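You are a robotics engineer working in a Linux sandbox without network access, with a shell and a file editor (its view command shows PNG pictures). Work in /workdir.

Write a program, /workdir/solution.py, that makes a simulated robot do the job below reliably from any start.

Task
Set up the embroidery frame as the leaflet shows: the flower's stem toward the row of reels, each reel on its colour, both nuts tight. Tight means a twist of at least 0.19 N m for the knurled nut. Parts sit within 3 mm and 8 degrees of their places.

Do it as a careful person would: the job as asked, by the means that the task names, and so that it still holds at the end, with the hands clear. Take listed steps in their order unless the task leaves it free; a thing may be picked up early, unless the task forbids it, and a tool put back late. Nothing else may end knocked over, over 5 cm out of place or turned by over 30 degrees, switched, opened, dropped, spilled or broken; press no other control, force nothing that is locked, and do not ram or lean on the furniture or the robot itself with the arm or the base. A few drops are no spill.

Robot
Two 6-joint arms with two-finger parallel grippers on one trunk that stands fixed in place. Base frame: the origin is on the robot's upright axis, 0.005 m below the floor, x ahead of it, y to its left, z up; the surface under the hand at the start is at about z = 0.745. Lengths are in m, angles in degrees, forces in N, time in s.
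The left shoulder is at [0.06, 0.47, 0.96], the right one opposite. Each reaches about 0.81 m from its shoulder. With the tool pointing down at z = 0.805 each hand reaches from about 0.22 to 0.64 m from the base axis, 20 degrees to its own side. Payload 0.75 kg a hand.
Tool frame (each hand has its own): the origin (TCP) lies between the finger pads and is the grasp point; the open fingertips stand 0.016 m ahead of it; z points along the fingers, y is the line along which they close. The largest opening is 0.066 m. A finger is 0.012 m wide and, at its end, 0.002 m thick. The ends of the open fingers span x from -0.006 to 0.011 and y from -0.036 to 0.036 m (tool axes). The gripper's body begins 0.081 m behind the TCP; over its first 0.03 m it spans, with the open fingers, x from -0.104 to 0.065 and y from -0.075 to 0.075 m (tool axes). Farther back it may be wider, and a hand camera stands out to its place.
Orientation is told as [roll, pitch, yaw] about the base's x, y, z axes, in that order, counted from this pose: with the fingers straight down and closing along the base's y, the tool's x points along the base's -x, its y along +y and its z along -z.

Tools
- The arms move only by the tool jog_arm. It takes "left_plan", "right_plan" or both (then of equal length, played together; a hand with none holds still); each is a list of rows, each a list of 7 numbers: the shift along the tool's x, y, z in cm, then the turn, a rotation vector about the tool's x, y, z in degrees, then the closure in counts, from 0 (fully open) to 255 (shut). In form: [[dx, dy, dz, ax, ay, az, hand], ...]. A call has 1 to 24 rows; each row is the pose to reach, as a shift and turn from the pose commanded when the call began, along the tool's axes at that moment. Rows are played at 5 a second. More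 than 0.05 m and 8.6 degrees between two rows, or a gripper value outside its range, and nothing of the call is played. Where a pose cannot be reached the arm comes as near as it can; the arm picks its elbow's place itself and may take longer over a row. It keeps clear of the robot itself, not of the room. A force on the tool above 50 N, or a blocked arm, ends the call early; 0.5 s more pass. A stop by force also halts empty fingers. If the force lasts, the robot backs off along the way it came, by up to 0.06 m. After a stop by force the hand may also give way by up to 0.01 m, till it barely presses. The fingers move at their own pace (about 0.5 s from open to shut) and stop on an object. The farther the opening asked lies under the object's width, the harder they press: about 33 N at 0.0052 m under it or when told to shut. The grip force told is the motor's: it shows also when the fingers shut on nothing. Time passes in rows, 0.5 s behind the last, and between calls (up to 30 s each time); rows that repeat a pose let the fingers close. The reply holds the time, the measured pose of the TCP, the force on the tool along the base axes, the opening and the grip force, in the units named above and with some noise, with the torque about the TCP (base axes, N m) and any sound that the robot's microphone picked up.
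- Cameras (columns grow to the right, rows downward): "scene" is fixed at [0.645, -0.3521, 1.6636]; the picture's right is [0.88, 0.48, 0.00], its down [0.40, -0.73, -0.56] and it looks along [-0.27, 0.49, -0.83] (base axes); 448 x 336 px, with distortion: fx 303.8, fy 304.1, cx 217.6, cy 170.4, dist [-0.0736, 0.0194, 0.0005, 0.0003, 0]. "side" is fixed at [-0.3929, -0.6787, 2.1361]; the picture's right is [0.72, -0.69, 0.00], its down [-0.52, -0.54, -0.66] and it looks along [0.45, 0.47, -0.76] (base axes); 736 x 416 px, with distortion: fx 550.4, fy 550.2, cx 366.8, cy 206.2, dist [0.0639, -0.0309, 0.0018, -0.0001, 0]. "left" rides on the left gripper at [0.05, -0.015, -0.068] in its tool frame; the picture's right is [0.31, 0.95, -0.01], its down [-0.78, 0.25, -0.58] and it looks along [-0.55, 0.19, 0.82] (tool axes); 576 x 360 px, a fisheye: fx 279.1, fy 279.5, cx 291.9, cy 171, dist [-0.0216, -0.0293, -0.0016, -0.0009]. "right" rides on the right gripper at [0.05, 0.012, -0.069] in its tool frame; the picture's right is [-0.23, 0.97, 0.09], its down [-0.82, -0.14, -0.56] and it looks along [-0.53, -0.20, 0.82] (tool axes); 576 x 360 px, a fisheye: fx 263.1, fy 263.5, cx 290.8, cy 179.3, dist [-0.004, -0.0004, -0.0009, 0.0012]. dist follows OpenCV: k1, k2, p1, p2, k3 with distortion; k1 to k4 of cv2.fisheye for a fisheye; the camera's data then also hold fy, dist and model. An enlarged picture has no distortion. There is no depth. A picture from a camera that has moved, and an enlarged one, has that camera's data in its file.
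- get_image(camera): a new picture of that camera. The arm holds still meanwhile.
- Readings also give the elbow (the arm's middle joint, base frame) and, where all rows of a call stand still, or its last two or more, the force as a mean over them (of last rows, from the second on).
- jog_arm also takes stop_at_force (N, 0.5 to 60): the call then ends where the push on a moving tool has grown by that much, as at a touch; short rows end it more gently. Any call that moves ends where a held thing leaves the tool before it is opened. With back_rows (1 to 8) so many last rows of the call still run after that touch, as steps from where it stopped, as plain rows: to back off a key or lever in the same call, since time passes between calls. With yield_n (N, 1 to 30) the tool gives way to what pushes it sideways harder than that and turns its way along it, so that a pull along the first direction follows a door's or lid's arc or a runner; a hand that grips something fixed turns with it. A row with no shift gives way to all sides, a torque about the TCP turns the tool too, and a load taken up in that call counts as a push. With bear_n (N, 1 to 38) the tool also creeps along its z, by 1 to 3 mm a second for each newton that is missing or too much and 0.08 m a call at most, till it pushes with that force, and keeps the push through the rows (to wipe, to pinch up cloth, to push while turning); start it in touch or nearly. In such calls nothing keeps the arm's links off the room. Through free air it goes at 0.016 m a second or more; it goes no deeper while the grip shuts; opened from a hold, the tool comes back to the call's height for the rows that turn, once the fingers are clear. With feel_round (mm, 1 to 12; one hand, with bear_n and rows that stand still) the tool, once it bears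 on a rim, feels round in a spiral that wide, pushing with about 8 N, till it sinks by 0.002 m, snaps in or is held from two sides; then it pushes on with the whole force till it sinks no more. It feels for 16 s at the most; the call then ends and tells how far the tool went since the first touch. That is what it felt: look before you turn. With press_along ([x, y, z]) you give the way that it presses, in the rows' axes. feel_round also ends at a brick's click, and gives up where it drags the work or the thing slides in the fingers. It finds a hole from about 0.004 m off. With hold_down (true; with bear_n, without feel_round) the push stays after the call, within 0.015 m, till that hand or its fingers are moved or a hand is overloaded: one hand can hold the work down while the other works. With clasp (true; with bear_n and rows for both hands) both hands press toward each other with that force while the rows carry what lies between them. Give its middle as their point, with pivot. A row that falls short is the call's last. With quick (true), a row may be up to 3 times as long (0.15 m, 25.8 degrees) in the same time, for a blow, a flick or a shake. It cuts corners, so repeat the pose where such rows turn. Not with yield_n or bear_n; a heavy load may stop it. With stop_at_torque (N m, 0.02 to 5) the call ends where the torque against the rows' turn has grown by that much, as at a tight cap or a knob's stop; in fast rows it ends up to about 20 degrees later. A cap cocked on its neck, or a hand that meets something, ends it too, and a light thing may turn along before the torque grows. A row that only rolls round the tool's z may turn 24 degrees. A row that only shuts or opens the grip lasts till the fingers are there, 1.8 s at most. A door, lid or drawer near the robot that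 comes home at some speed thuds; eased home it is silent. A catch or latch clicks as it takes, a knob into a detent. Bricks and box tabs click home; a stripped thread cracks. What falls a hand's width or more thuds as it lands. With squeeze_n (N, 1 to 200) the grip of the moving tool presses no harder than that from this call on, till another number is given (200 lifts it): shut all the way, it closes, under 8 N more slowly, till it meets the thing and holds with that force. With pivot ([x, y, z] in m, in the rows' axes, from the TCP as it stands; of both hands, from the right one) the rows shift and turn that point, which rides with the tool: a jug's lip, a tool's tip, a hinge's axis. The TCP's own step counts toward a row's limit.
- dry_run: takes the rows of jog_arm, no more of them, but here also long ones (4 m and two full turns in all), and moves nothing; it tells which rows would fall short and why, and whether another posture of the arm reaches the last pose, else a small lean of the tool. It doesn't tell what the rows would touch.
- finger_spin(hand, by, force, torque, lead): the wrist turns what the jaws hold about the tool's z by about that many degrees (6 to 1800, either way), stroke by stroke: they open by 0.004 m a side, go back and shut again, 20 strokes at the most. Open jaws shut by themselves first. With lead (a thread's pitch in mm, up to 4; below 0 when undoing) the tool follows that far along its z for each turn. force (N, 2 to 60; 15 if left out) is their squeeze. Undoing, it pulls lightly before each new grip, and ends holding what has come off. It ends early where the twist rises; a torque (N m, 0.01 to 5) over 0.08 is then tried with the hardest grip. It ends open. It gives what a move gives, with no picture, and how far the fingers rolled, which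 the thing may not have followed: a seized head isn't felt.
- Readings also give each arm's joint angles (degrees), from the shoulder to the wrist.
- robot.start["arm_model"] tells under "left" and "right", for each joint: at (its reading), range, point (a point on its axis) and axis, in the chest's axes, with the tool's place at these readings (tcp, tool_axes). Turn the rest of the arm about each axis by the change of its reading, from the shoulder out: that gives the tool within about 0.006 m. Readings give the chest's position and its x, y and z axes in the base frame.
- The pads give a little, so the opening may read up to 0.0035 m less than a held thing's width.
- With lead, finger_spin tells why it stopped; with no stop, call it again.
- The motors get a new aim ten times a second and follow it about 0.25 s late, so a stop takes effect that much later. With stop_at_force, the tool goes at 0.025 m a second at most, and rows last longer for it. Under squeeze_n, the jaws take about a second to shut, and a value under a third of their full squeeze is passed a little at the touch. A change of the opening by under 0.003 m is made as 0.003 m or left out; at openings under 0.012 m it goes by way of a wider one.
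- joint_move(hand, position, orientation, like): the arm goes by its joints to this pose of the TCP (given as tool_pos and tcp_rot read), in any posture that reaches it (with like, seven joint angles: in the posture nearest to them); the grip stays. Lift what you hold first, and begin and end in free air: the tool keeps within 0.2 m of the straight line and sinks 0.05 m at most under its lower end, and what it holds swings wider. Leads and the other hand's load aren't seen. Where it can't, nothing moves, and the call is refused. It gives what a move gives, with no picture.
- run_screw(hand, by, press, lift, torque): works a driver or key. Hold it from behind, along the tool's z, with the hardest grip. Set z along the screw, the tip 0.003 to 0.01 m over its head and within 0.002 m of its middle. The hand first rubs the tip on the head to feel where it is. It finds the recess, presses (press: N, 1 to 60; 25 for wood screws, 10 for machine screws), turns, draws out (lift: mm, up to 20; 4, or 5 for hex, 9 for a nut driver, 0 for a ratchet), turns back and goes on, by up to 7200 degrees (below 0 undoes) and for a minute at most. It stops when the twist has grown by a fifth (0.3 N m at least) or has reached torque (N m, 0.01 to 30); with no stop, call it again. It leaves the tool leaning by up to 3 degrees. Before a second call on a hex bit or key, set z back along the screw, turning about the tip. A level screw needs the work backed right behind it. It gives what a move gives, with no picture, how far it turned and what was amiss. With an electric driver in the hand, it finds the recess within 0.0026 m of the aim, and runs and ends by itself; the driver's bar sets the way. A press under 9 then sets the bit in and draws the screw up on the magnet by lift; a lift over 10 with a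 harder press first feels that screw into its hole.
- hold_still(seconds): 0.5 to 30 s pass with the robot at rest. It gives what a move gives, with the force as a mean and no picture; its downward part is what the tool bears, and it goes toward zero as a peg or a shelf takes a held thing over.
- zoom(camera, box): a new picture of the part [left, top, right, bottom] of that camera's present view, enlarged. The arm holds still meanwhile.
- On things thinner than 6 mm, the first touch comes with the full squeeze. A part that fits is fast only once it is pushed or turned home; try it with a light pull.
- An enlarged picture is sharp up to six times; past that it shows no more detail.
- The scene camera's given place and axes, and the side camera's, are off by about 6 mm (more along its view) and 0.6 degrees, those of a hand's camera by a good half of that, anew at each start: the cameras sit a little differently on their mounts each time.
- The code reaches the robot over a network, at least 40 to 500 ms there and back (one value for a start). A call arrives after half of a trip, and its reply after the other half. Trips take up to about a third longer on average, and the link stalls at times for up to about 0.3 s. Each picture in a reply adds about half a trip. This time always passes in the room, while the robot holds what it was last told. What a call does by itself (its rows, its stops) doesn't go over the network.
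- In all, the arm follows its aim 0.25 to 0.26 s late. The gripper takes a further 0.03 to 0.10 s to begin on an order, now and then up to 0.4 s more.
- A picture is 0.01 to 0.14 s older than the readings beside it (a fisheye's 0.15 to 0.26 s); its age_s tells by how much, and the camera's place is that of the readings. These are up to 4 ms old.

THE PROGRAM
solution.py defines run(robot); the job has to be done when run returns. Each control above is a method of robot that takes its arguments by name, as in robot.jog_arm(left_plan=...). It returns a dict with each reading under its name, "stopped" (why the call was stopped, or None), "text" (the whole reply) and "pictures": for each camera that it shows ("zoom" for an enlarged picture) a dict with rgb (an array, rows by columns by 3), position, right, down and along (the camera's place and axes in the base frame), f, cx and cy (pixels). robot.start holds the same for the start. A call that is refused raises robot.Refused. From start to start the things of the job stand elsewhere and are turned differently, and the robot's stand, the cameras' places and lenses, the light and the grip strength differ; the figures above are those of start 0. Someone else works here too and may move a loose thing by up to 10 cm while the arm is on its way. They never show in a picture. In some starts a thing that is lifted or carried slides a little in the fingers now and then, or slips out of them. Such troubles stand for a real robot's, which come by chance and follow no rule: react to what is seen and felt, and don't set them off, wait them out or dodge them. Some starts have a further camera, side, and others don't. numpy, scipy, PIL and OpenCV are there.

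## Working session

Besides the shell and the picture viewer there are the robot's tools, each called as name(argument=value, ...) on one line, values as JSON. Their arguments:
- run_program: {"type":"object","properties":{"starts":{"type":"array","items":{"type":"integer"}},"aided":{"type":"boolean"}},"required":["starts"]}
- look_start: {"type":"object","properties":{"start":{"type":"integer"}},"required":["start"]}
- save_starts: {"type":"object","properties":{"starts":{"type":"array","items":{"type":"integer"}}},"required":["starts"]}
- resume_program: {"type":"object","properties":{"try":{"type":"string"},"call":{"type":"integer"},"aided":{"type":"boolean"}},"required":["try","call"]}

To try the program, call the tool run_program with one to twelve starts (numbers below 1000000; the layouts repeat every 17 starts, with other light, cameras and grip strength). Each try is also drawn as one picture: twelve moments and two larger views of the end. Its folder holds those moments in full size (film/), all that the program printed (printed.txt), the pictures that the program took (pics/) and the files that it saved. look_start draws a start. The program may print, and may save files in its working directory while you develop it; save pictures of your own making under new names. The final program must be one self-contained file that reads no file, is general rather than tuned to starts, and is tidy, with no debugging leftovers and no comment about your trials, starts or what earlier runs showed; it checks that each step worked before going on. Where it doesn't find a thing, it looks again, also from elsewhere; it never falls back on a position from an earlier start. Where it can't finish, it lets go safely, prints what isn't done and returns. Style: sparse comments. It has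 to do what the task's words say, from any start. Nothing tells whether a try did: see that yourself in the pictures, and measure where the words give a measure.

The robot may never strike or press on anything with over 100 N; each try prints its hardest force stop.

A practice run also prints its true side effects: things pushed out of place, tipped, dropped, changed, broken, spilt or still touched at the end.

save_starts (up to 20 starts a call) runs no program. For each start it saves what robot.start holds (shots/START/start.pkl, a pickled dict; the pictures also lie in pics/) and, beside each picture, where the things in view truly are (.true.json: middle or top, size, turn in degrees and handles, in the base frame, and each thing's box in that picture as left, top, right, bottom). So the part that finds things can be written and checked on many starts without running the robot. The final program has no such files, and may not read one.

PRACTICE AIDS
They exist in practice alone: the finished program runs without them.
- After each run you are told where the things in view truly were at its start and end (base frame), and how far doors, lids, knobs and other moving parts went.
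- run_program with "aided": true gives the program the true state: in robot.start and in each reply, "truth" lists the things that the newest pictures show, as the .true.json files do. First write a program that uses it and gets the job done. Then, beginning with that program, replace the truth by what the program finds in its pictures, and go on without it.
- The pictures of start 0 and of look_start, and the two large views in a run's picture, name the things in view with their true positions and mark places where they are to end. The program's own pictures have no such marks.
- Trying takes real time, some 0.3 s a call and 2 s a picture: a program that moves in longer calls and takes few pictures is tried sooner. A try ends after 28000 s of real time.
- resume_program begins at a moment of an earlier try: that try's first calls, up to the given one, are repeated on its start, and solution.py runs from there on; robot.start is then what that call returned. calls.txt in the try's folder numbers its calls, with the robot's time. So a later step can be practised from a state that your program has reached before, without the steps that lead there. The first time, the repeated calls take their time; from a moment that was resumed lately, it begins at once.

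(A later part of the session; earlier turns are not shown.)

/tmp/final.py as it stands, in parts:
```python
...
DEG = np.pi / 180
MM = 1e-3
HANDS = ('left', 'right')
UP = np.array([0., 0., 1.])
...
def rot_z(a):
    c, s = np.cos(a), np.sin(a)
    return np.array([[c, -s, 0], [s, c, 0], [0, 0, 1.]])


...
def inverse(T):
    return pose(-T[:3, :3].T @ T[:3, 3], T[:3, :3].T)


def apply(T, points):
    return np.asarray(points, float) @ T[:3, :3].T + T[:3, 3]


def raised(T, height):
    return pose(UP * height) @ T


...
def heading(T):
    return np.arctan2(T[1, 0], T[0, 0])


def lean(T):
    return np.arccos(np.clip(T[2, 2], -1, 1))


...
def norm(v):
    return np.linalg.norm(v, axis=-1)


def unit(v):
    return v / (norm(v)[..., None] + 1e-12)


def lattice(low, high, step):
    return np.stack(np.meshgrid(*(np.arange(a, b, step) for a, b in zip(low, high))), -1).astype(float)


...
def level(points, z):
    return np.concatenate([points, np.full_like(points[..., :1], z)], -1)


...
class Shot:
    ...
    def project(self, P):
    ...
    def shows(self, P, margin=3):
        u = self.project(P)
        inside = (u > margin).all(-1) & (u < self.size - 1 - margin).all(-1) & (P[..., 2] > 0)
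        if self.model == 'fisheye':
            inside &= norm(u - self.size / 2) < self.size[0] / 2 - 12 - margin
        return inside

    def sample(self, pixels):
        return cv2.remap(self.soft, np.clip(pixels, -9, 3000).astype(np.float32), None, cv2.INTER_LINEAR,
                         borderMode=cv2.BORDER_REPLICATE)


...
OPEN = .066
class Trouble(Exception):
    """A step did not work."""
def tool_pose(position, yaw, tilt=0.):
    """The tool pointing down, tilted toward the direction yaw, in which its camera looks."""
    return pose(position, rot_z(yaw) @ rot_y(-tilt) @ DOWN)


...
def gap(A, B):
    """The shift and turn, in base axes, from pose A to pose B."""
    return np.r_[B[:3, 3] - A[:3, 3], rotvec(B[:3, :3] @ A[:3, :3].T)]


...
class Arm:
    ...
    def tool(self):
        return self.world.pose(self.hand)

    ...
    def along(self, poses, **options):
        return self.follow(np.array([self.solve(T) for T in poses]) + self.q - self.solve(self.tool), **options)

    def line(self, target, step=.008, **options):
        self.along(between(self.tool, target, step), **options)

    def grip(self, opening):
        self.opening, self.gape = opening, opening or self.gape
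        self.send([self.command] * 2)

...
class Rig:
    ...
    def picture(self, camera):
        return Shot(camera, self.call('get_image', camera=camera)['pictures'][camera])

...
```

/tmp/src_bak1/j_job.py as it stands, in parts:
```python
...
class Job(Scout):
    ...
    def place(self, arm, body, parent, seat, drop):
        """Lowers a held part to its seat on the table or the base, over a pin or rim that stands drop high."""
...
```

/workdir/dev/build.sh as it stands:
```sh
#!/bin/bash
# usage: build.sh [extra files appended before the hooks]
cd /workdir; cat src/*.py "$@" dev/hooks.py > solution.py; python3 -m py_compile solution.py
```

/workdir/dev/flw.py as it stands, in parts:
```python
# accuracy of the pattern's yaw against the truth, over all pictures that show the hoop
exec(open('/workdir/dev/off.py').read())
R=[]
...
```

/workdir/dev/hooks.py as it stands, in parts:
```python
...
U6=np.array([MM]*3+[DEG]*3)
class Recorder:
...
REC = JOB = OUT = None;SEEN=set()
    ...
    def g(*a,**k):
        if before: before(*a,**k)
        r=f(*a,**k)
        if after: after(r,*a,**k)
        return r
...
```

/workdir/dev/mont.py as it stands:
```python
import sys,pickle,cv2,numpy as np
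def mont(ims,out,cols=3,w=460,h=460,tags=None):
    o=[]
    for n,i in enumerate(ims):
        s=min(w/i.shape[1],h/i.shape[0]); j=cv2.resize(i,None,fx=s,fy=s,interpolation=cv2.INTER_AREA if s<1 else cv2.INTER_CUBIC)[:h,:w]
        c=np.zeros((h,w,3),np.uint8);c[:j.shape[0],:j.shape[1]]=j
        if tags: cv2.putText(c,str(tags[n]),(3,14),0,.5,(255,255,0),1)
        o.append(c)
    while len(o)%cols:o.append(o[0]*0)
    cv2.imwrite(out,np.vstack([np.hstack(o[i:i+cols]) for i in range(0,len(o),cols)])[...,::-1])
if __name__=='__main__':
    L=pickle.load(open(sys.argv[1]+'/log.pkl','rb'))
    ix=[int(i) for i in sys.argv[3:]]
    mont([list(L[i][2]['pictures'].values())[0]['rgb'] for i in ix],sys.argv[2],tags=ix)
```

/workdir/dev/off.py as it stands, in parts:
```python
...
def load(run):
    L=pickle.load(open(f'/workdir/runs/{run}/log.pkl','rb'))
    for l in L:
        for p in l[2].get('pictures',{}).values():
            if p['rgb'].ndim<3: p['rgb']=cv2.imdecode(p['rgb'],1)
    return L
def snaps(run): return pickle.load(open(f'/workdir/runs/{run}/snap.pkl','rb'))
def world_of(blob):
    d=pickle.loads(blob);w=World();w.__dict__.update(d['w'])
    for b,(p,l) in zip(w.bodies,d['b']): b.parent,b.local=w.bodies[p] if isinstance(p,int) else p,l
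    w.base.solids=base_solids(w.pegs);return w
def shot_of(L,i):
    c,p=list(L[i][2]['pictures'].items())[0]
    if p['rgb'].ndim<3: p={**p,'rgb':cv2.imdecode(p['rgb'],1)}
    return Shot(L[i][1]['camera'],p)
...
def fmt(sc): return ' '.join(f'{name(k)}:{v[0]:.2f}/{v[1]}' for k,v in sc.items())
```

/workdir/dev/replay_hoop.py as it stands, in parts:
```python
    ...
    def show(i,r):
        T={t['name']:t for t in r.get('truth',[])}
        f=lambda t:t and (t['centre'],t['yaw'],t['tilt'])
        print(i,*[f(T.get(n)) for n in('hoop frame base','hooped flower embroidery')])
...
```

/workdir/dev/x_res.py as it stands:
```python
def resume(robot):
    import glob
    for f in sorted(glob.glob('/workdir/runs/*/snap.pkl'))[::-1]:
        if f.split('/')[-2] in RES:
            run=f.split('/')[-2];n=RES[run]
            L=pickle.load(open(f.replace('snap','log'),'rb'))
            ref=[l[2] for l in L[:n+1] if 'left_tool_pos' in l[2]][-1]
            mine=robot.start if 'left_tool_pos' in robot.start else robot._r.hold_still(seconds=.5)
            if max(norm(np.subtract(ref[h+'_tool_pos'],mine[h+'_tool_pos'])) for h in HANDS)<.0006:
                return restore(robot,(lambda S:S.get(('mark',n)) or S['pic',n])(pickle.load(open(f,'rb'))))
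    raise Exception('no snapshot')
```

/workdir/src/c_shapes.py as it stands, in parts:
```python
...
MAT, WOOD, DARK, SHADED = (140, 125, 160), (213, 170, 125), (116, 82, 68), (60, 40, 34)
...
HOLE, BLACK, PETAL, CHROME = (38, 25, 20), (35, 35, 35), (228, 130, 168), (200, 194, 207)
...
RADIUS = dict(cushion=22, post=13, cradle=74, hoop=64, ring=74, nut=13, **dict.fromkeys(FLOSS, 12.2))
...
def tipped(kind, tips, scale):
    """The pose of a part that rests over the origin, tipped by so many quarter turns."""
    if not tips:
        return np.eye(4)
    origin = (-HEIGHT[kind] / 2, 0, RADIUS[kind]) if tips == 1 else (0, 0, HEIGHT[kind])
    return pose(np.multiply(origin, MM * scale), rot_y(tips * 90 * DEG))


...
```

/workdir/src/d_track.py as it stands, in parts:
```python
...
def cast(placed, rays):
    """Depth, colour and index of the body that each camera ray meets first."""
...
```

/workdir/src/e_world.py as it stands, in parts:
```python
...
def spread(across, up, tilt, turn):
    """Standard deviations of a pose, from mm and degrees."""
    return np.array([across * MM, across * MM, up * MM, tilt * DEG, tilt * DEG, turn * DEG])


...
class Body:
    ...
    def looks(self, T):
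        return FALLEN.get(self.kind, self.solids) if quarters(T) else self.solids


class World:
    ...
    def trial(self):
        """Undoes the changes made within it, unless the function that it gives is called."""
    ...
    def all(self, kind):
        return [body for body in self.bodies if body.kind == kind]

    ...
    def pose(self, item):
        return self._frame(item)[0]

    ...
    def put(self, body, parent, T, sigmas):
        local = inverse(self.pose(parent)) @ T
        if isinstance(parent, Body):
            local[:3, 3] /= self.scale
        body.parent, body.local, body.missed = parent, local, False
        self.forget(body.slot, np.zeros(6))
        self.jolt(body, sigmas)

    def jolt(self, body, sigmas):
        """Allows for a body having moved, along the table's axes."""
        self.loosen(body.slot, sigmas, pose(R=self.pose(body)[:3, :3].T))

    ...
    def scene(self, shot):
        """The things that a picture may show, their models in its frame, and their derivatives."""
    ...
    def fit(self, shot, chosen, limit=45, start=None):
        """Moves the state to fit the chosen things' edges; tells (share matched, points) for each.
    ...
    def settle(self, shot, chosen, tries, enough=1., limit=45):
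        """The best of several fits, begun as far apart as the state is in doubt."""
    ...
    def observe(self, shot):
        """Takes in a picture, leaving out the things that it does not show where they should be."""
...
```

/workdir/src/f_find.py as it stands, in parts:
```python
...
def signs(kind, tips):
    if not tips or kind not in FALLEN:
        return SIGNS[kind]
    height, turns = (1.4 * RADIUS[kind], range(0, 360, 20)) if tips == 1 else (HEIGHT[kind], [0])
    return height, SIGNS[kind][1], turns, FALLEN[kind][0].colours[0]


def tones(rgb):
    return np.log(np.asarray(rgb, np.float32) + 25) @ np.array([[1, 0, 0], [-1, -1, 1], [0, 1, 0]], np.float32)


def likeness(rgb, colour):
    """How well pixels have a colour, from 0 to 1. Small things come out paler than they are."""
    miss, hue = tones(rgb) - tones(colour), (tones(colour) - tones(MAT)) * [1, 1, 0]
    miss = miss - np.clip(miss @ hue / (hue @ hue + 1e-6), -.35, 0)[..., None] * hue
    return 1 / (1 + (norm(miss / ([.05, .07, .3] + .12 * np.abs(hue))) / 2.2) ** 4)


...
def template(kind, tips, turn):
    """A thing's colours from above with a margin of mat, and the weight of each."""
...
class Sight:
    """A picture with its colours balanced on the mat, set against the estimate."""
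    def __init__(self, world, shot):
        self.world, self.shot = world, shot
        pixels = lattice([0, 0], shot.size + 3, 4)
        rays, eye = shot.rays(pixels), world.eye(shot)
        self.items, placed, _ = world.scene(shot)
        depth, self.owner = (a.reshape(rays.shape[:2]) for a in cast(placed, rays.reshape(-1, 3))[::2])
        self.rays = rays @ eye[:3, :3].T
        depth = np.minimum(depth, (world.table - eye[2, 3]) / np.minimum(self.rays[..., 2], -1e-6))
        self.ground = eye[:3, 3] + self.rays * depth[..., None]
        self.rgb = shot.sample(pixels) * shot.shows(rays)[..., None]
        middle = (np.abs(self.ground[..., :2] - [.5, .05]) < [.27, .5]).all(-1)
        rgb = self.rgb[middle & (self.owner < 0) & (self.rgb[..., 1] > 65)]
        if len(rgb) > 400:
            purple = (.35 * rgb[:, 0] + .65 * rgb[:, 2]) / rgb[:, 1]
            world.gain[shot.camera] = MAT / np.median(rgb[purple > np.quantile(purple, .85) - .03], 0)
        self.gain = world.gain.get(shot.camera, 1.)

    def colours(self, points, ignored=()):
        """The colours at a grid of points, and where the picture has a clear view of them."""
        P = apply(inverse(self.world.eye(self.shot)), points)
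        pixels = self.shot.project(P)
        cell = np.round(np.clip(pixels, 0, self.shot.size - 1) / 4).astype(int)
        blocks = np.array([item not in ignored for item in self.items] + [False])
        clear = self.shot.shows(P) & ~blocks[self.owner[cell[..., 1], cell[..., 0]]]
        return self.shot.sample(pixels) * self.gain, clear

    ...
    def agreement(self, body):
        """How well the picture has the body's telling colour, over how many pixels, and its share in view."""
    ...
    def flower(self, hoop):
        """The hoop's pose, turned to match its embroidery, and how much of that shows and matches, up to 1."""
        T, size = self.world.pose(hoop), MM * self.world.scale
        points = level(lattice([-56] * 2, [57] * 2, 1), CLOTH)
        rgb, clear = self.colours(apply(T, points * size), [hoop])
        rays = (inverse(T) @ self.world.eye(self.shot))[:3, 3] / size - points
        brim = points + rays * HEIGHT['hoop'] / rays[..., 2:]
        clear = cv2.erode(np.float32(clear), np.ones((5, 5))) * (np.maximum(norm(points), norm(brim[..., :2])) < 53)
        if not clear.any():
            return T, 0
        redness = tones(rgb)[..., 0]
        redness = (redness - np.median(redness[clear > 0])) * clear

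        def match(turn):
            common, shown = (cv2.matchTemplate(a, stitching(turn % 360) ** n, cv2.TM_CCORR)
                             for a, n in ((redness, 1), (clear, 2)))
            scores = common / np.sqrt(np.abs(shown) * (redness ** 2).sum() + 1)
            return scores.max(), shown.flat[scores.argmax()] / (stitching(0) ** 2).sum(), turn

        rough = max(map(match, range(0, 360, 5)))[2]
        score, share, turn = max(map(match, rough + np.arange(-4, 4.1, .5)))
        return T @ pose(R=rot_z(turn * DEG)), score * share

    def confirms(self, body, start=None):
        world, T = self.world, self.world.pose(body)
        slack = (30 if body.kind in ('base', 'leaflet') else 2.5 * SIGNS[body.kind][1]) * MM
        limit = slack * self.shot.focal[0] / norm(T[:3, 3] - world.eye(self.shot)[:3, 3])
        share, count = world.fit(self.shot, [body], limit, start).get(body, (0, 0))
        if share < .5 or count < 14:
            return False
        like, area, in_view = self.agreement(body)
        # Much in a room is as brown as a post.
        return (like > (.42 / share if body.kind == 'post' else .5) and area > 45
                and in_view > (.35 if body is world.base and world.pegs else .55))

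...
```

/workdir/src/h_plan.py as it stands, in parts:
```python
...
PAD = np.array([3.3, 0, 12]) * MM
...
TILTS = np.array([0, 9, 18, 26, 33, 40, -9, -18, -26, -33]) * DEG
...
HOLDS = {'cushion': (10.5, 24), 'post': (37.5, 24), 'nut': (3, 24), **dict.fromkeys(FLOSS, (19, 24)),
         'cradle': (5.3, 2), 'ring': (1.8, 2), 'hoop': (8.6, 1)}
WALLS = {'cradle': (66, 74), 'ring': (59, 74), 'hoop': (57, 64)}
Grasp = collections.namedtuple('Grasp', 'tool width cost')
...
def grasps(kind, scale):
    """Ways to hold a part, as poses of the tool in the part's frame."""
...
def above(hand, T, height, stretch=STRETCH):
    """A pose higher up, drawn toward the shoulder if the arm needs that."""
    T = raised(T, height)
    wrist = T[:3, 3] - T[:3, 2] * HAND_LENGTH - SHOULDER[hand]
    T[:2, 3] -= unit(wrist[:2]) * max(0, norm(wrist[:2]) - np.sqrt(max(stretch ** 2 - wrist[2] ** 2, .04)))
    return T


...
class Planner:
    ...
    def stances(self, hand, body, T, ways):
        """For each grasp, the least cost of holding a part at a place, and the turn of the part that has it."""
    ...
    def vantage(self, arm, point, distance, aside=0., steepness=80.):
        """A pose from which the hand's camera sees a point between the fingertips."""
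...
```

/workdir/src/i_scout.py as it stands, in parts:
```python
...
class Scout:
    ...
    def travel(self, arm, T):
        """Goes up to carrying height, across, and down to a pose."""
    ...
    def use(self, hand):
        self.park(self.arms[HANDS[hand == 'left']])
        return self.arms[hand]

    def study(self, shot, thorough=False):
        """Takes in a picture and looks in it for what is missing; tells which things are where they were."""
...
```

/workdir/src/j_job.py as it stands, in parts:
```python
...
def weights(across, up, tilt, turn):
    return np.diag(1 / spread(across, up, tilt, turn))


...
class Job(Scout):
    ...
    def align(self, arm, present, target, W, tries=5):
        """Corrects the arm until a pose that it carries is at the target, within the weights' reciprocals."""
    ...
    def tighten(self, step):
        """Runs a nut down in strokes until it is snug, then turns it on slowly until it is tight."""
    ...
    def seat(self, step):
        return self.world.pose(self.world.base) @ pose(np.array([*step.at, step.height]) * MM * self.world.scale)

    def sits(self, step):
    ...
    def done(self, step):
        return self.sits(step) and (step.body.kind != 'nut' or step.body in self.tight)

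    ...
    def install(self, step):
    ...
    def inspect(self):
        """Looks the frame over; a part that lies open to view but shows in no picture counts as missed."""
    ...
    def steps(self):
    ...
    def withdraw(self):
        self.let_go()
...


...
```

```bash
cd /workdir && cat > dev/x_hoop.py <<'E'
RES={'035_start235':672}
def run(robot):
    job=resume(robot);w=job.world;hoop=w.all('hoop')[0];step=job.steps()[7]
    def state(tag,hand):
        sh=job.rig.picture(hand);job.study(sh);T,q=Sight(w,sh).flower(hoop)
        if q>.4: w.put(hoop,w.base,T,spread(1.5,.3,.3,.5))
        t={t['name']:t for t in REC.truth};h,b=t['hooped flower embroidery'],t['hoop frame base']
        print(tag,h['centre'],h['yaw'],h['tilt'],b['centre'],b['yaw'],f'est {heading(T)/DEG:.1f} q {q:.2f}')
    for side,end,angle in ((0,60,20),(180,60,20),(0,60,20),(180,60,20),(0,60,-20),(180,60,-20),(0,62,-20),(180,62,-20),(0,62,30),(180,62,30)):
        ways=[];opening=.034
        for a in range(45,136,15):
          for yaw in (-90,90):
            for tilt in TILTS:
                z=9*w.scale+3.7*np.cos(tilt)+5*abs(np.sin(tilt))
                ways.append(Grasp(pose(R=rot_z((a+side)*DEG))@tool_pose([51.5*w.scale*MM+opening/2,0,z*MM],yaw*DEG,tilt)@pose(-PAD),opening-.012,(tilt/(30*DEG))**2+abs(a-90)/90))
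        T=job.seat(step);costs={h:job.planner.stances(h,hoop,T,ways)[0]+[g.cost for g in ways] for h in HANDS}
        hand=min(HANDS,key=lambda h:costs[h].min());g=ways[costs[hand].argmin()];arm=job.use(hand)
        print('variant',side,end,angle,hand,round(costs[hand].min(),2),'tilt',round(180-lean(g.tool)/DEG))
        out=unit(apply(g.tool,PAD)*[1,1,0])*(end-51.5)*MM*w.scale
        at=lambda k:job.seat(step)@pose(R=rot_z(angle*DEG*(k-.5)))@pose(out*k)@g.tool
        job.travel(arm,raised(at(0),.05));arm.grip(opening);state(' before',hand)
        arm.line(raised(at(0),.001),.006)
        job.align(arm,lambda:arm.tool@pose(PAD),at(0)@pose(PAD),weights(1,1.5,2,4))
        arm.along([at(k) for k in np.linspace(0,1,13)[1:]],learn=False)
        print(' miss',gap(at(1),arm.tool)/U6,'F',job.rig.last[hand+'_contact_force'])
        arm.line(at(1)@inverse(g.tool)@pose(-out*.7)@g.tool,.003)
        arm.line(above(hand,arm.tool,.05),.007);state(' after',hand)
    job.withdraw()
E
dev/build.sh dev/x_res.py dev/x_hoop.py
```

```text
(no output)
```

resume_program(try="035_start235", call=672, aided=true)

```text
start 235: the program ran to its end; ended at 1952 s after 99 calls; force stops 0; side effects: none; picture: runs/040_start235/film.png
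truly, at the start (base frame, m): hoop frame base middle [0.405, 0.166, 0.805], turned -89.0 degrees; frame post middle [0.339, -0.16, 0.772], turned -85.0 degrees; frame post middle [0.248, -0.084, 0.772], turned -98.0 degrees; hoop cradle middle [0.262, 0.444, 0.756], turned -94.0 degrees; hooped flower embroidery middle [0.478, -0.102, 0.754], turned -63.0 degrees; clamp ring middle [0.58, 0.434, 0.751], turned 39.0 degrees; yellow floss reel middle [0.224, -0.008, 0.765], turned 143.0 degrees; green floss reel middle [0.431, -0.231, 0.765], turned -125.0 degrees; pink floss reel middle [0.24, 0.081, 0.765], turned -117.0 degrees; pincushion middle [0.351, -0.051, 0.765], turned -86.0 degrees; knurled nut middle [0.225, -0.24, 0.754], turned -134.0 degrees; knurled nut middle [0.335, -0.27, 0.754], turned -113.0 degrees; grey thread cone middle [0.386, 0.673, 0.804], turned -76.0 degrees; embroidery frame leaflet middle [0.653, 0.059, 0.878], turned -89.0 degrees
truly, at the end (base frame, m): hoop frame base middle [0.406, 0.166, 0.805], turned -90.0 degrees; frame post middle [0.44, 0.071, 0.797], turned -11.0 degrees; frame post middle [0.441, 0.259, 0.797], turned -39.0 degrees; hoop cradle middle [0.441, 0.165, 0.833], turned -90.0 degrees; hooped flower embroidery middle [0.439, 0.164, 0.835], turned -84.0 degrees; clamp ring middle [0.44, 0.165, 0.849], turned -91.0 degrees; yellow floss reel middle [0.328, 0.27, 0.791], turned -97.0 degrees; green floss reel middle [0.328, 0.223, 0.791], turned -96.0 degrees; pink floss reel middle [0.328, 0.177, 0.791], turned -5.0 degrees; pincushion middle [0.331, 0.088, 0.79], turned -43.0 degrees; knurled nut middle [0.44, 0.072, 0.862], turned 163.0 degrees; knurled nut middle [0.441, 0.26, 0.862], turned -1.0 degrees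; grey thread cone middle [0.386, 0.673, 0.804], turned -76.0 degrees; blank card middle [0.308, -0.603, 0.759], turned -102.0 degrees
0.95
 miss [-1.  -2.1 -1.2  0.1  0.1 -0.6] F [15.9, -12.3, -1.2]
 after [0.442, 0.165, 0.835] -91.0 0 [0.406, 0.166, 0.805] -90.0 est -90.0 q 0.94
variant 180 60 20 left 0.03 tilt 0
 before [0.442, 0.165, 0.835] -91.0 0 [0.406, 0.166, 0.805] -90.0 est -90.5 q 0.94
 miss [ 2.2  0.8  0.1  0.1 -0.3 -0.2] F [-5.7, 8.7, 0.3]
 after [0.439, 0.165, 0.835] -88.0 0 [0.406, 0.166, 0.805] -90.0 est -88.4 q 0.96
variant 0 60 20 left 0.07 tilt 0
 before [0.439, 0.165, 0.835] -88.0 0 [0.406, 0.166, 0.805] -90.0 est -88.3 q 0.96
 miss [-1.7 -0.4 -1.1  0.2  0.  -0. ] F [4.5, -3.7, -3.7]
 after [0.442, 0.166, 0.835] -87.0 0 [0.406, 0.166, 0.805] -90.0 est -87.2 q 0.95
variant 180 60 20 left 0.03 tilt 0
 before [0.442, 0.166, 0.835] -87.0 0 [0.406, 0.166, 0.805] -90.0 est -87.2 q 0.95
 miss [ 2.3  1.9  0.4  0.3 -0.2 -0.1] F [-4.5, 10.2, 0.0]
 after [0.439, 0.165, 0.835] -85.0 0 [0.406, 0.166, 0.805] -90.0 est -85.6 q 0.95
variant 0 60 -20 left 0.07 tilt 0
 before [0.439, 0.165, 0.835] -85.0 0 [0.406, 0.166, 0.805] -90.0 est -85.6 q 0.95
 miss [-1.   0.8 -0.3  0.3  0.2 -0. ] F [-14.0, 11.1, 0.3]
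 after [0.442, 0.165, 0.835] -89.0 0 [0.406, 0.166, 0.805] -90.0 est -89.2 q 0.94
variant 180 60 -20 left 0.03 tilt 0
 before [0.442, 0.165, 0.835] -89.0 0 [0.406, 0.166, 0.805] -90.0 est -89.1 q 0.95
 miss [ 1.5 -1.6  1.5 -0.2 -0.6 -0.1] F [10.5, -11.2, -2.1]
 after [0.439, 0.166, 0.835] -93.0 0 [0.406, 0.166, 0.805] -90.0 est -92.1 q 0.95
variant 0 62 -20 left 0.07 tilt 0
 before [0.439, 0.166, 0.835] -93.0 0 [0.406, 0.166, 0.805] -90.0 est -92.1 q 0.95
 miss [-1.7  0.6 -1.1  0.5  0.9 -0.1] F [-22.4, 16.4, 0.2]
 after [0.442, 0.165, 0.835] -94.0 0 [0.406, 0.166, 0.805] -90.0 est -93.7 q 0.95
variant 180 62 -20 left 0.03 tilt 0
 before [0.442, 0.165, 0.835] -94.0 0 [0.406, 0.166, 0.805] -90.0 est -94.2 q 0.96
 miss [ 4.3 -0.8  1.3 -0.2 -0.6 -0.2] F [9.6, -9.7, -4.9]
 after [0.44, 0.166, 0.835] -96.0 0 [0.406, 0.166, 0.805] -90.0 est -95.8 q 0.96
variant 0 62 30 left 0.07 tilt 0
 before [0.44, 0.166, 0.835] -96.0 0 [0.406, 0.166, 0.805] -90.0 est -96.3 q 0.96
 miss [-2.1 -6.3 -0.1 -0.2  0.4 -0.6] F [12.7, -12.2, -3.0]
 after [0.442, 0.165, 0.835] -90.0 0 [0.406, 0.166, 0.805] -90.0 est -89.8 q 0.94
variant 180 62 30 left 0.03 tilt 0
 before [0.442, 0.165, 0.835] -90.0 0 [0.406, 0.166, 0.805] -90.0 est -89.7 q 0.94
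 miss [ 3.6  2.8 -0.   0.1 -0.   0.3] F [-3.7, 10.4, -0.4]
 after [0.439, 0.164, 0.835] -84.0 0 [0.406, 0.166, 0.805] -90.0 est -83.7 q 0.95
calls 99, real 212 s, cpu 10 s
```

```bash
cd /workdir && python - <<'E'
import sys;sys.path.insert(0,'dev');from ed import sub
sub('h_plan','''def grasps(kind, scale):
    """Ways to hold a part, as poses of the tool in the part's frame."""
    def pinch(x, angle, yaw, tip, width, cost):
        for tilt in TILTS:
            z = tip * scale + 3.7 * np.cos(tilt) + 5 * abs(np.sin(tilt))
            pad = PAD * [.25, 1, 1] if kind == 'nut' and not tilt else PAD
            tool = pose(R=rot_z(angle * DEG)) @ tool_pose([x * scale * MM, 0, z * MM], yaw * DEG, tilt) @ pose(-pad)
            yield Grasp(tool, width * scale * MM, cost + (tilt / (30 * DEG)) ** 2)

    tip = HOLDS[kind][0]
    if kind not in WALLS:
        return list(pinch(0, 0, 0, tip, 2 * RADIUS[kind], 0))
    inner, outer = WALLS[kind]
    angles = range(0, 360, 15) if kind == 'hoop' else range(30, 151, 15)
    return [grasp for angle in angles for yaw in (-90, 90)
            for grasp in pinch((inner + outer) / 2, angle, yaw, tip, outer - inner, 0)]
''','''def grasps(kind, scale, wall=None):
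    """Ways to hold a part, as poses of the tool in the part's frame."""
    def pinch(x, angle, yaw, width):
        for tilt in TILTS:
            z = HOLDS[kind][0] * scale + 3.7 * np.cos(tilt) + 5 * abs(np.sin(tilt))
            pad = PAD * [.25, 1, 1] if kind == 'nut' and not tilt else PAD
            tool = pose(R=rot_z(angle * DEG)) @ tool_pose([x * scale * MM, 0, z * MM], yaw * DEG, tilt) @ pose(-pad)
            yield Grasp(tool, width * scale * MM, (tilt / (30 * DEG)) ** 2)

    if kind not in WALLS:
        return list(pinch(0, 0, 0, 2 * RADIUS[kind]))
    inner, outer = wall or WALLS[kind]
    angles = range(0, 360, 15) if kind == 'hoop' else range(30, 151, 15)
    return [grasp for angle in angles for yaw in (-90, 90)
            for grasp in pinch((inner + outer) / 2, angle, yaw, outer - inner)]


def outward(grasp):
    return unit(apply(grasp.tool, PAD) * [1, 1, 0])
''')
sub('h_plan','''    def route(self''','''    def straddle(self, hoop, seat, former):
        """The hand and grasp that best bestride hoop and clamp ring, clear of the ears and of a former direction."""
        ways = [grasp for grasp in grasps('hoop', self.world.scale, (56, 78))
                if abs(outward(grasp)[1]) > .7 and outward(grasp) @ former < .1]
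        own = np.array([grasp.cost + outward(grasp)[0] ** 2 + outward(grasp) @ former for grasp in ways])
        costs = {hand: self.stances(hand, hoop, seat, ways)[0] + own for hand in HANDS}
        hand = min(HANDS, key=lambda h: costs[h].min())
        if not np.isfinite(costs[hand].min()):
            raise Trouble('no arm can turn the hoop')
        return hand, ways[costs[hand].argmin()]

    def route(self''')
sub('i_scout','''    def view(self, hand, point, distance, aside=0, steepness=80, thorough=False):
        T = self.planner.vantage(self.arms[hand], np.array(point), distance, aside, steepness)
        if T is None:
            return []
        arm = self.use(hand)
        self.travel(arm, T)
        if arm.opening < OPEN:
            arm.grip(OPEN)
        return self.study(self.rig.picture(hand), thorough)
''','''    def face(self, hand, point, distance, aside, steepness):
        T = self.planner.vantage(self.arms[hand], np.array(point), distance, aside, steepness)
        if T is not None:
            arm = self.use(hand)
            self.travel(arm, T)
            if arm.opening < OPEN:
                arm.grip(OPEN)
        return T is not None

    def view(self, hand, point, distance, aside=0, steepness=80, thorough=False):
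        faced = self.face(hand, point, distance, aside, steepness)
        return self.study(self.rig.picture(hand), thorough) if faced else []
''')
sub('j_job','''    def seat(self, step):''','''    def askew(self, step):
        """Measures by how much the flower is turned from its place."""
        world, hoop = self.world, step.body
        for aspect, hand in itertools.product((None, *self.ASPECTS), sorted(HANDS, key=self.parked.__contains__)):
            if aspect is None or self.face(hand, self.seat(step)[:3, 3], *aspect):
                shot = self.rig.picture(hand)
                shown = self.study(shot)
                T, quality = Sight(world, shot).flower(hoop)
                if quality > .45 and world.base in shown:
                    world.put(hoop, world.base, T, spread(1.2, .3, .3, .6))
                    return heading(inverse(self.seat(step)) @ T)
        raise Trouble('the flower does not show')

    def straighten(self, step):
        """Turns the hoop in the cradle by brushing along its inner wall, on one side after the other."""
        way = np.zeros(3)

        def at(part, out):
            return self.seat(step) @ pose(R=rot_z(arc * (part - .5))) @ pose(way * out * self.world.scale) @ grasp.tool

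        for _ in range(20):
            angle = self.askew(step)
            if abs(angle) < 3 * DEG:
                return
            hand, grasp = self.planner.straddle(step.body, self.seat(step), way)
            arm, way = self.use(hand), outward(grasp)
            arc = -np.sign(angle) * min(15 * DEG + 2.5 * abs(angle), 34 * DEG)
            self.travel(arm, raised(at(0, 0), .035))
            arm.grip(grasp.width + .012)
            self.study(self.rig.picture(hand))
            arm.line(raised(at(0, 0), .001), .005)
            self.align(arm, lambda: arm.tool @ pose(PAD), at(0, 0) @ pose(PAD), weights(1, 1.5, 2, 4))
            arm.along([at(part, .0105 * part) for part in np.linspace(.1, 1, 12)] + [at(1, .003)] * 2, learn=False)
            arm.line(above(hand, arm.tool, .05), .007)
            self.world.jolt(self.world.base, spread(1, 0, 0, .4))
            self.world.jolt(step.body, spread(2, 0, 0, 3))
        raise Trouble('the hoop does not turn')

    def seat(self, step):''')
sub('j_job','''    def withdraw(self):''','''    def assemble(self):
        hoop, = (step for step in self.steps() if step.body.kind == 'hoop')
        for step in self.steps():
            if not self.done(step):
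                self.install(step)
                if self.sits(hoop):
                    with contextlib.suppress(Trouble):
                        self.straighten(hoop)

    def withdraw(self):''')
sub('j_job','''        for step in job.steps():
            job.install(step)
        job.inspect()
        for step in job.steps():
            job.install(step)
''','''        job.assemble()
        job.inspect()
        job.assemble()
''')
sub('j_job','''            return self.tighten(step)
''','''            return self.tighten(step)
        if body.kind == 'hoop' and body.parent is world.all('ring')[0].parent is world.base:
            return self.straighten(step)
''')
E
cat > dev/strad.py <<'E'
exec(open('/workdir/dev/off.py').read())
seen={}
for f in sorted(glob.glob('/workdir/runs/0[23][1-7]*/snap.pkl')):
    run=f.split('/')[-2]
    if 'set up' in open(f.replace('snap.pkl','printed.txt')).read(): seen[int(run.split('start')[1])%17]=run
for k,run in sorted(seen.items()):
    S=snaps(run);w=world_of(S[[k for k in S if k[0]=='mark'][-1]]);P=Planner(w);h=w.all('hoop')[0];way=np.zeros(3);out=[]
    if h.parent is not w.base: print(k,run,'no');continue
    for _ in range(3):
        try: hand,g=P.straddle(h,w.pose(h),way)
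        except Trouble: out.append('NONE');break
        way=outward(g);out.append(f'{hand} {np.arctan2(way[1],way[0])/DEG:.0f} t{180-lean(g.tool)/DEG:.0f} c{P.stances(hand,h,w.pose(h),[g])[0][0]:.1f} |')
    print(k,run,*out)
E
export OMP_NUM_THREADS=1 OPENBLAS_NUM_THREADS=1; python dev/strad.py; grep -B3 "held thing left" runs/0{1[5-9],2*,3*}_*/dbg.txt | grep "STOPPED" | cut -c1-120
```

```text
0 034_start221 left -90 t0 c0.0 | left 90 t9 c0.1 | left -90 t0 c0.0 |
1 035_start239 left -75 t18 c0.2 | right 45 t26 c1.0 | left -120 t9 c0.6 |
2 034_start223 right -75 t18 c0.3 | right 60 t26 c0.2 | right -90 t18 c0.4 |
3 034_start224 left -90 t0 c0.0 | left 105 t9 c0.2 | left -90 t0 c0.0 |
4 034_start225 left -90 t9 c0.0 | left 120 t18 c0.0 | left -90 t9 c0.0 |
5 035_start243 left -90 t0 c0.0 | right 90 t0 c0.2 | left -90 t0 c0.0 |
6 035_start227 left -90 t0 c0.0 | left 90 t0 c0.0 | left -90 t0 c0.0 |
7 034_start228 left -90 t9 c0.1 | left 135 t26 c0.2 | left -75 t9 c0.2 |
8 034_start229 left -90 t0 c0.1 | left 135 t18 c0.1 | left -75 t9 c0.0 |
9 035_start230 left -90 t0 c0.0 | left 105 t0 c0.0 | left -90 t0 c0.0 |
10 035_start231 right -90 t0 c0.0 | right 90 t9 c0.1 | right -90 t0 c0.0 |
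11 035_start232 right -90 t0 c0.0 | right 75 t18 c0.3 | right -90 t0 c0.0 |
12 035_start233 left -90 t9 c0.1 | right 90 t18 c0.2 | left -90 t9 c0.1 |
13 035_start234 left -90 t0 c0.1 | left 105 t9 c0.1 | left -90 t0 c0.1 |
14 035_start235 left -90 t0 c0.0 | left 90 t0 c0.1 | left -90 t0 c0.0 |
15 035_start236 left 90 t0 c0.0 | left -75 t9 c0.0 | left 90 t0 c0.0 |
16 035_start237 left -90 t0 c0.0 | left 105 t18 c0.0 | left -90 t0 c0.0 |
runs/020_start8/dbg.txt:[264 475s] STOPPED jog_arm stopped in row 6 (left hand): the held thing left the tool
runs/021_start102/dbg.txt:[504 1011s] STOPPED jog_arm stopped in row 7 (left hand): the held thing left the tool
runs/021_start116/dbg.txt:[245 448s] STOPPED jog_arm stopped in row 4 (left hand): the held thing left the tool
runs/027_start115/dbg.txt:[362 640s] STOPPED jog_arm stopped in row 7 (left hand): the held thing left the tool
runs/028_start143/dbg.txt:[453 895s] STOPPED jog_arm stopped in row 7 (right hand): the held thing left the tool
runs/028_start143/dbg.txt:[471 932s] STOPPED jog_arm stopped in row 7 (right hand): the held thing left the tool
runs/029_start203/dbg.txt:[381 626s] STOPPED jog_arm stopped in row 5 (right hand): the held thing left the tool
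runs/029_start212/dbg.txt:[380 635s] STOPPED jog_arm stopped in row 7 (left hand): the held thing left the tool
runs/029_start214/dbg.txt:[269 456s] STOPPED jog_arm stopped in row 6 (right hand): the held thing left the tool
runs/029_start216/dbg.txt:[391 651s] STOPPED jog_arm stopped in row 3 (left hand): the held thing left the tool
runs/035_start237/dbg.txt:[277 469s] STOPPED jog_arm stopped in row 5 (right hand): the held thing left the tool
runs/035_start237/dbg.txt:[383 649s] STOPPED jog_arm stopped in row 7 (left hand): the held thing left the tool
runs/035_start238/dbg.txt:[266 507s] STOPPED jog_arm stopped in row 20 (left hand): the held thing left the tool
```

```bash
cd /workdir && python - <<'E'
import sys;sys.path.insert(0,'dev');from ed import sub
sub('j_job','''            self.world.jolt(self.world.base, spread(1, 0, 0, .4))
            self.world.jolt(step.body, spread(2, 0, 0, 3))
''','')
sub('j_job','''        world, hoop = self.world, step.body
        for aspect''','''        world, hoop = self.world, step.body
        world.jolt(world.base, spread(1, 0, 0, .4))
        world.jolt(hoop, spread(1.5, 0, 0, 3))
        for aspect''')
sub('j_job','''        world.jolt(*world.all('hoop'), spread(.7, 0, 0, 3))
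''','')
sub('j_job','if self.sits(hoop):','if hoop.body.parent is self.world.base:')
E
cat > dev/stray0.py <<'E'
exec(open('/workdir/dev/off.py').read())
run='035_start238';L=load(run);S=snaps(run)
for i in (272,274,276,279,284):
    w=world_of(S['pic',i]);sh=shot_of(L,i);b=w.all('cradle')[0];w.observe(sh)
    t=[t for t in L[i][2]['truth'] if t['name']=='hoop cradle'][0]
    T=raised(w.pose(b),.05);t0=time.time();print(i,'seed',T[:3,3].round(3).tolist(),round(heading(T)/DEG),'true',t['centre'],t['yaw'],t['tilt'])
    for sig,n in ((spread(25,20,5,12),30),(spread(6,8,4,10),16),(spread(2,4,3,3),8)):
        w.put(b,w.base,T,sig);sc=w.settle(sh,[b],n,.8,30);T=w.pose(b)
        print('  ',fmt(sc),(apply(T,UP*.0102*w.scale)-t['centre'])/MM,round(heading(T)/DEG),round(lean(T)/DEG),round(time.time()-t0,1))
E
export OMP_NUM_THREADS=1 OPENBLAS_NUM_THREADS=1; python dev/stray0.py
```

```text
272 seed [0.493, 0.185, 0.794] -85 true [0.468, 0.19, 0.789] -84.0 10
   cradle:0.30/120 [18.05  0.87 -0.94] -73 3 1.4
   cradle:0.51/102 [ 9.48 -0.59 -3.33] -80 4 2.1
   cradle:0.53/101 [ 9.33 -0.46 -3.35] -80 5 2.5
274 seed [0.493, 0.185, 0.794] -85 true [0.468, 0.19, 0.789] -84.0 10
   cradle:0.20/176 [24.5  -8.49 -2.67] -86 3 1.7
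   cradle:0.34/135 [ 17.41  -6.92 -10.73] -84 7 2.5
   cradle:0.37/154 [ 17.54  -6.45 -10.18] -84 8 2.9
276 seed [0.493, 0.185, 0.794] -85 true [0.468, 0.19, 0.789] -84.0 10
   cradle:0.23/258 [ -1.01 -18.51  18.24] -94 5 1.6
   cradle:0.25/276 [  5.89 -16.33  15.4 ] -86 7 2.6
   cradle:0.27/277 [  6.13 -16.25  15.39] -85 8 3.0
279 seed [0.493, 0.185, 0.794] -85 true [0.468, 0.19, 0.789] -84.0 10
   cradle:0.31/144 [13.51  0.6   2.47] -84 3 1.3
   cradle:0.39/139 [11.91 -2.92  1.59] -93 1 2.0
   cradle:0.39/139 [11.55 -3.05  1.28] -92 0 2.4
284 seed [0.493, 0.185, 0.794] -85 true [0.468, 0.19, 0.789] -84.0 10
   cradle:0.32/212 [ 5.55 -4.34  6.44] -90 2 1.3
   cradle:0.33/210 [ 5.19 -4.23  6.97] -90 3 2.1
   cradle:0.34/211 [ 5.21 -4.24  6.97] -90 3 2.5
```

```bash
cd /workdir && python - <<'E'
import sys;sys.path.insert(0,'dev');from ed import sub
sub('f_find','''        self.world, self.shot = world, shot
        pixels = lattice([0, 0], shot.size + 3, 4)
        rays, eye = shot.rays(pixels), world.eye(shot)
        self.items, placed, _ = world.scene(shot)
        depth, self.owner = (a.reshape(rays.shape[:2]) for a in cast(placed, rays.reshape(-1, 3))[::2])
        self.rays = rays @ eye[:3, :3].T
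        depth = np.minimum(depth, (world.table - eye[2, 3]) / np.minimum(self.rays[..., 2], -1e-6))
        self.ground = eye[:3, 3] + self.rays * depth[..., None]
        self.rgb = shot.sample(pixels) * shot.shows(rays)[..., None]
        middle = (np.abs(self.ground[..., :2] - [.5, .05]) < [.27, .5]).all(-1)
        rgb = self.rgb[middle & (self.owner < 0) & (self.rgb[..., 1] > 65)]
''','''        self.world, self.shot, self.eye = world, shot, world.eye(shot)
        pixels = lattice([0, 0], shot.size + 3, 4)
        rays = shot.rays(pixels)
        self.items, self.placed, _ = world.scene(shot)
        self.owner = cast(self.placed, rays.reshape(-1, 3))[2].reshape(rays.shape[:2])
        rgb, rays = shot.sample(pixels) * shot.shows(rays)[..., None], rays @ self.eye[:3, :3].T
        ground = self.eye[:3, 3] + rays * (world.table - self.eye[2, 3]) / np.minimum(rays[..., 2:], -1e-6)
        middle = (np.abs(ground[..., :2] - [.5, .05]) < [.27, .5]).all(-1)
        rgb = rgb[middle & (self.owner < 0) & (rgb[..., 1] > 65)]
''')
sub('f_find','P = apply(inverse(self.world.eye(self.shot)), points)','P = apply(inverse(self.eye), points)')
sub('f_find','(inverse(T) @ self.world.eye(self.shot))','(inverse(T) @ self.eye)')
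sub('f_find','norm(T[:3, 3] - world.eye(self.shot)[:3, 3])','norm(T[:3, 3] - self.eye[:3, 3])')
s=open('src/f_find.py').read().rstrip('\n')+'''

    def novelty(self, colour):
        """What the estimate does not explain: edges, by their doubled direction, and patches of a colour."""
        rays = self.shot.rays(lattice([0, 0], self.shot.size, 1))
        model = np.float32(cast(self.placed, rays.reshape(-1, 3))[1].reshape(rays.shape))
        plain = (cv2.morphologyEx(model, cv2.MORPH_GRADIENT, np.ones((3, 3))) == 0).all(-1) & (model != BLACK).any(-1)
        rgb = self.shot.soft * self.gain
        down, right = np.gradient(tones(rgb), axis=(0, 1))
        edges = ((right + 1j * down) ** 2).sum(-1)
        edges *= plain / (np.abs(edges) + .025 ** 2)
        return np.float32(np.dstack([edges.real, edges.imag, likeness(rgb, colour) * (likeness(model, colour) < .5)]))


def rummage(sights, body, tips, point):
    """The pose near a point, at any height and slant, in which a part best explains several pictures, and how well."""
    world, rest = sights[0].world, tipped(body.kind, tips, 1.)
    height, step, _, colour = signs(body.kind, tips)
    pieces = [piece for solid in body.looks(rest) for piece in solid.edges(apply(inverse(rest), UP), .001)]
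    rim, tangents = (np.vstack(part) for part in zip(*pieces))
    face = likeness(template(body.kind, tips, 0)[0], colour) > .8
    face = level((np.argwhere(face)[:, ::-1] - len(face) // 2.) * step, height) * MM
    some = world.random.choice(len(rim), 120)
    marks = np.vstack([apply(rest, rim[some]), apply(rest, (rim + tangents * MM)[some]), world.random.choice(face, 30)])
    fields = [sight.novelty(colour) for sight in sights]

    def merit(states, blur):
        R = Rotation.from_euler('zxy', states[:, [5, 3, 4]]).as_matrix()
        total = 0
        for sight, field in zip(sights, fields):
            back = inverse(sight.eye)
            P = np.float32(marks * world.scale) @ np.float32(back[:3, :3] @ R).transpose(0, 2, 1)
            pixels = np.float32(sight.shot.project(P + np.float32(apply(back, states[:, None, :3]))))
            width = blur * sight.shot.focal[0] / norm(apply(back, point))
            seen = cv2.remap(cv2.GaussianBlur(field, (0, 0), width), pixels, None, cv2.INTER_LINEAR)
            across = (unit(pixels[:, 120:240] - pixels[:, :120]) @ [1j, -1]) ** 2
            total += (seen[:, :120, :2] @ [1, -1j] * across).real.mean(1) + seen[:, 240:, 2].mean(1) / 2
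        return total / len(sights)

    count, wide = 30000, RADIUS[body.kind] > 50
    reach = spread(120, 50, 25 if wide else 5, 180)
    states = np.r_[point[:2], world.table + .05, 0, 0, 0] + world.random.uniform(-1, 1, (count, 6)) * reach
    states = states[np.argsort(-merit(states, .005))[:150]]
    for blur in np.geomspace(.005, .0007, 14):
        jumps = world.random.standard_t(2, (30, *states.shape)) * spread(.7, 1.2, 1, 3) * blur / MM
        tries = states + jumps * np.linspace(0, 1, 30)[:, None, None]
        merits = merit(tries.reshape(-1, 6), blur).reshape(30, -1)
        states = tries[merits.argmax(0), range(len(states))]
    best = states[merits.max(0).argmax()]
    R = Rotation.from_euler('zxy', best[[5, 3, 4]]).as_matrix()
    return pose(best[:3], R) @ tipped(body.kind, tips, world.scale), merits.max()


'''
open('src/f_find.py','w').write(s)
E
grep -n "\.ground\|sight\.rays\|self\.rays\b\|self\.rgb" src/*.py
cat > dev/stray0.py <<'E'
exec(open('/workdir/dev/off.py').read())
run='035_start238';L=load(run);S=snaps(run)
for ix in ((272,274,276),(279,284,286)):
    sights=[]
    for i in ix:
        w=world_of(S['pic',i]);sh=shot_of(L,i);b=w.all('cradle')[0];w.observe(sh);P=w.pose(b)[:3,3];b.local=None;sights.append(Sight(w,sh))
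    t=[t for t in L[i][2]['truth'] if t['name']=='hoop cradle'][0]
    for _ in range(3):
        t0=time.time();T,m=rummage(sights,b,0,P)
        print(round(m,2),(apply(T,UP*.0102*w.scale)-t['centre'])/MM,round(heading(T)/DEG),round(lean(T)/DEG),round(time.time()-t0,1),t['yaw'],t['tilt'],end=' ')
        with w.trial():
            w.put(b,None,T,spread(2,3,3,4));print(sights[-1].confirms(b),fmt(w.fit(sh,[b],5)),sights[-1].agreement(b))
E
export OMP_NUM_THREADS=1 OPENBLAS_NUM_THREADS=1; python dev/stray0.py
```

```text
src/a_geom.py:152:        self.rgb = np.ascontiguousarray(data['rgb'])
src/a_geom.py:153:        self.soft = cv2.GaussianBlur(self.rgb.astype(np.float32), (0, 0), .7)
src/a_geom.py:154:        self.size = np.array(self.rgb.shape[1::-1])
0.57 [ 1.49 -3.45 -0.02] -84 11 5.8 -84.0 10 True cradle:0.64/213 (np.float64(0.9869088458493972), np.float64(10741.462049027126), np.float64(0.9465478841870824))
0.57 [ 1.75 -3.54  0.48] -84 9 5.3 -84.0 10 True cradle:0.64/213 (np.float64(0.9869220401924881), np.float64(10714.212085244448), np.float64(0.9465478841870824))
0.54 [ 2.72 -2.56  3.11] -83 6 5.6 -84.0 10 False cradle:0.45/220 (np.float64(0.9730311000341815), np.float64(10522.437114939275), np.float64(0.9441964285714286))
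0.66 [ 92.3  -7.7 -17.2] 28 41 5.4 -84.0 10 False cradle:0.32/60 (np.float64(0.8379966190761816), np.float64(23.642499937883034), np.float64(0.8888888888888888))
0.68 [117.3   66.97 -45.31] -124 41 5.2 -84.0 10 False cradle:0.40/59 (np.float64(0.8691383501117683), np.float64(6.950393859654838), np.float64(0.9166666666666666))
0.7 [104.39  42.07 -31.48] -149 41 5.6 -84.0 10 False cradle:0.39/67 (np.float64(0.393932157881146), np.float64(2.567290607172412), np.float64(0.941908713692946))
```

```bash
cd /workdir && cat > /tmp/nov.py <<'E'
exec(open('/workdir/dev/off.py').read())
run='035_start238';L=load(run);S=snaps(run);ims=[]
for i in (279,284,286):
    w=world_of(S['pic',i]);sh=shot_of(L,i);b=w.all('cradle')[0];w.observe(sh);b.local=None;s=Sight(w,sh)
    f=s.novelty(WOOD);ims+=[sh.rgb,np.uint8(255*np.dstack([f[...,2],np.hypot(f[...,0],f[...,1]),0*f[...,0]]))]
mont(ims,'/workdir/pics/show.png',2,750,470)
E
export OMP_NUM_THREADS=1 OPENBLAS_NUM_THREADS=1; python /tmp/nov.py
```

```text
(no output)
```

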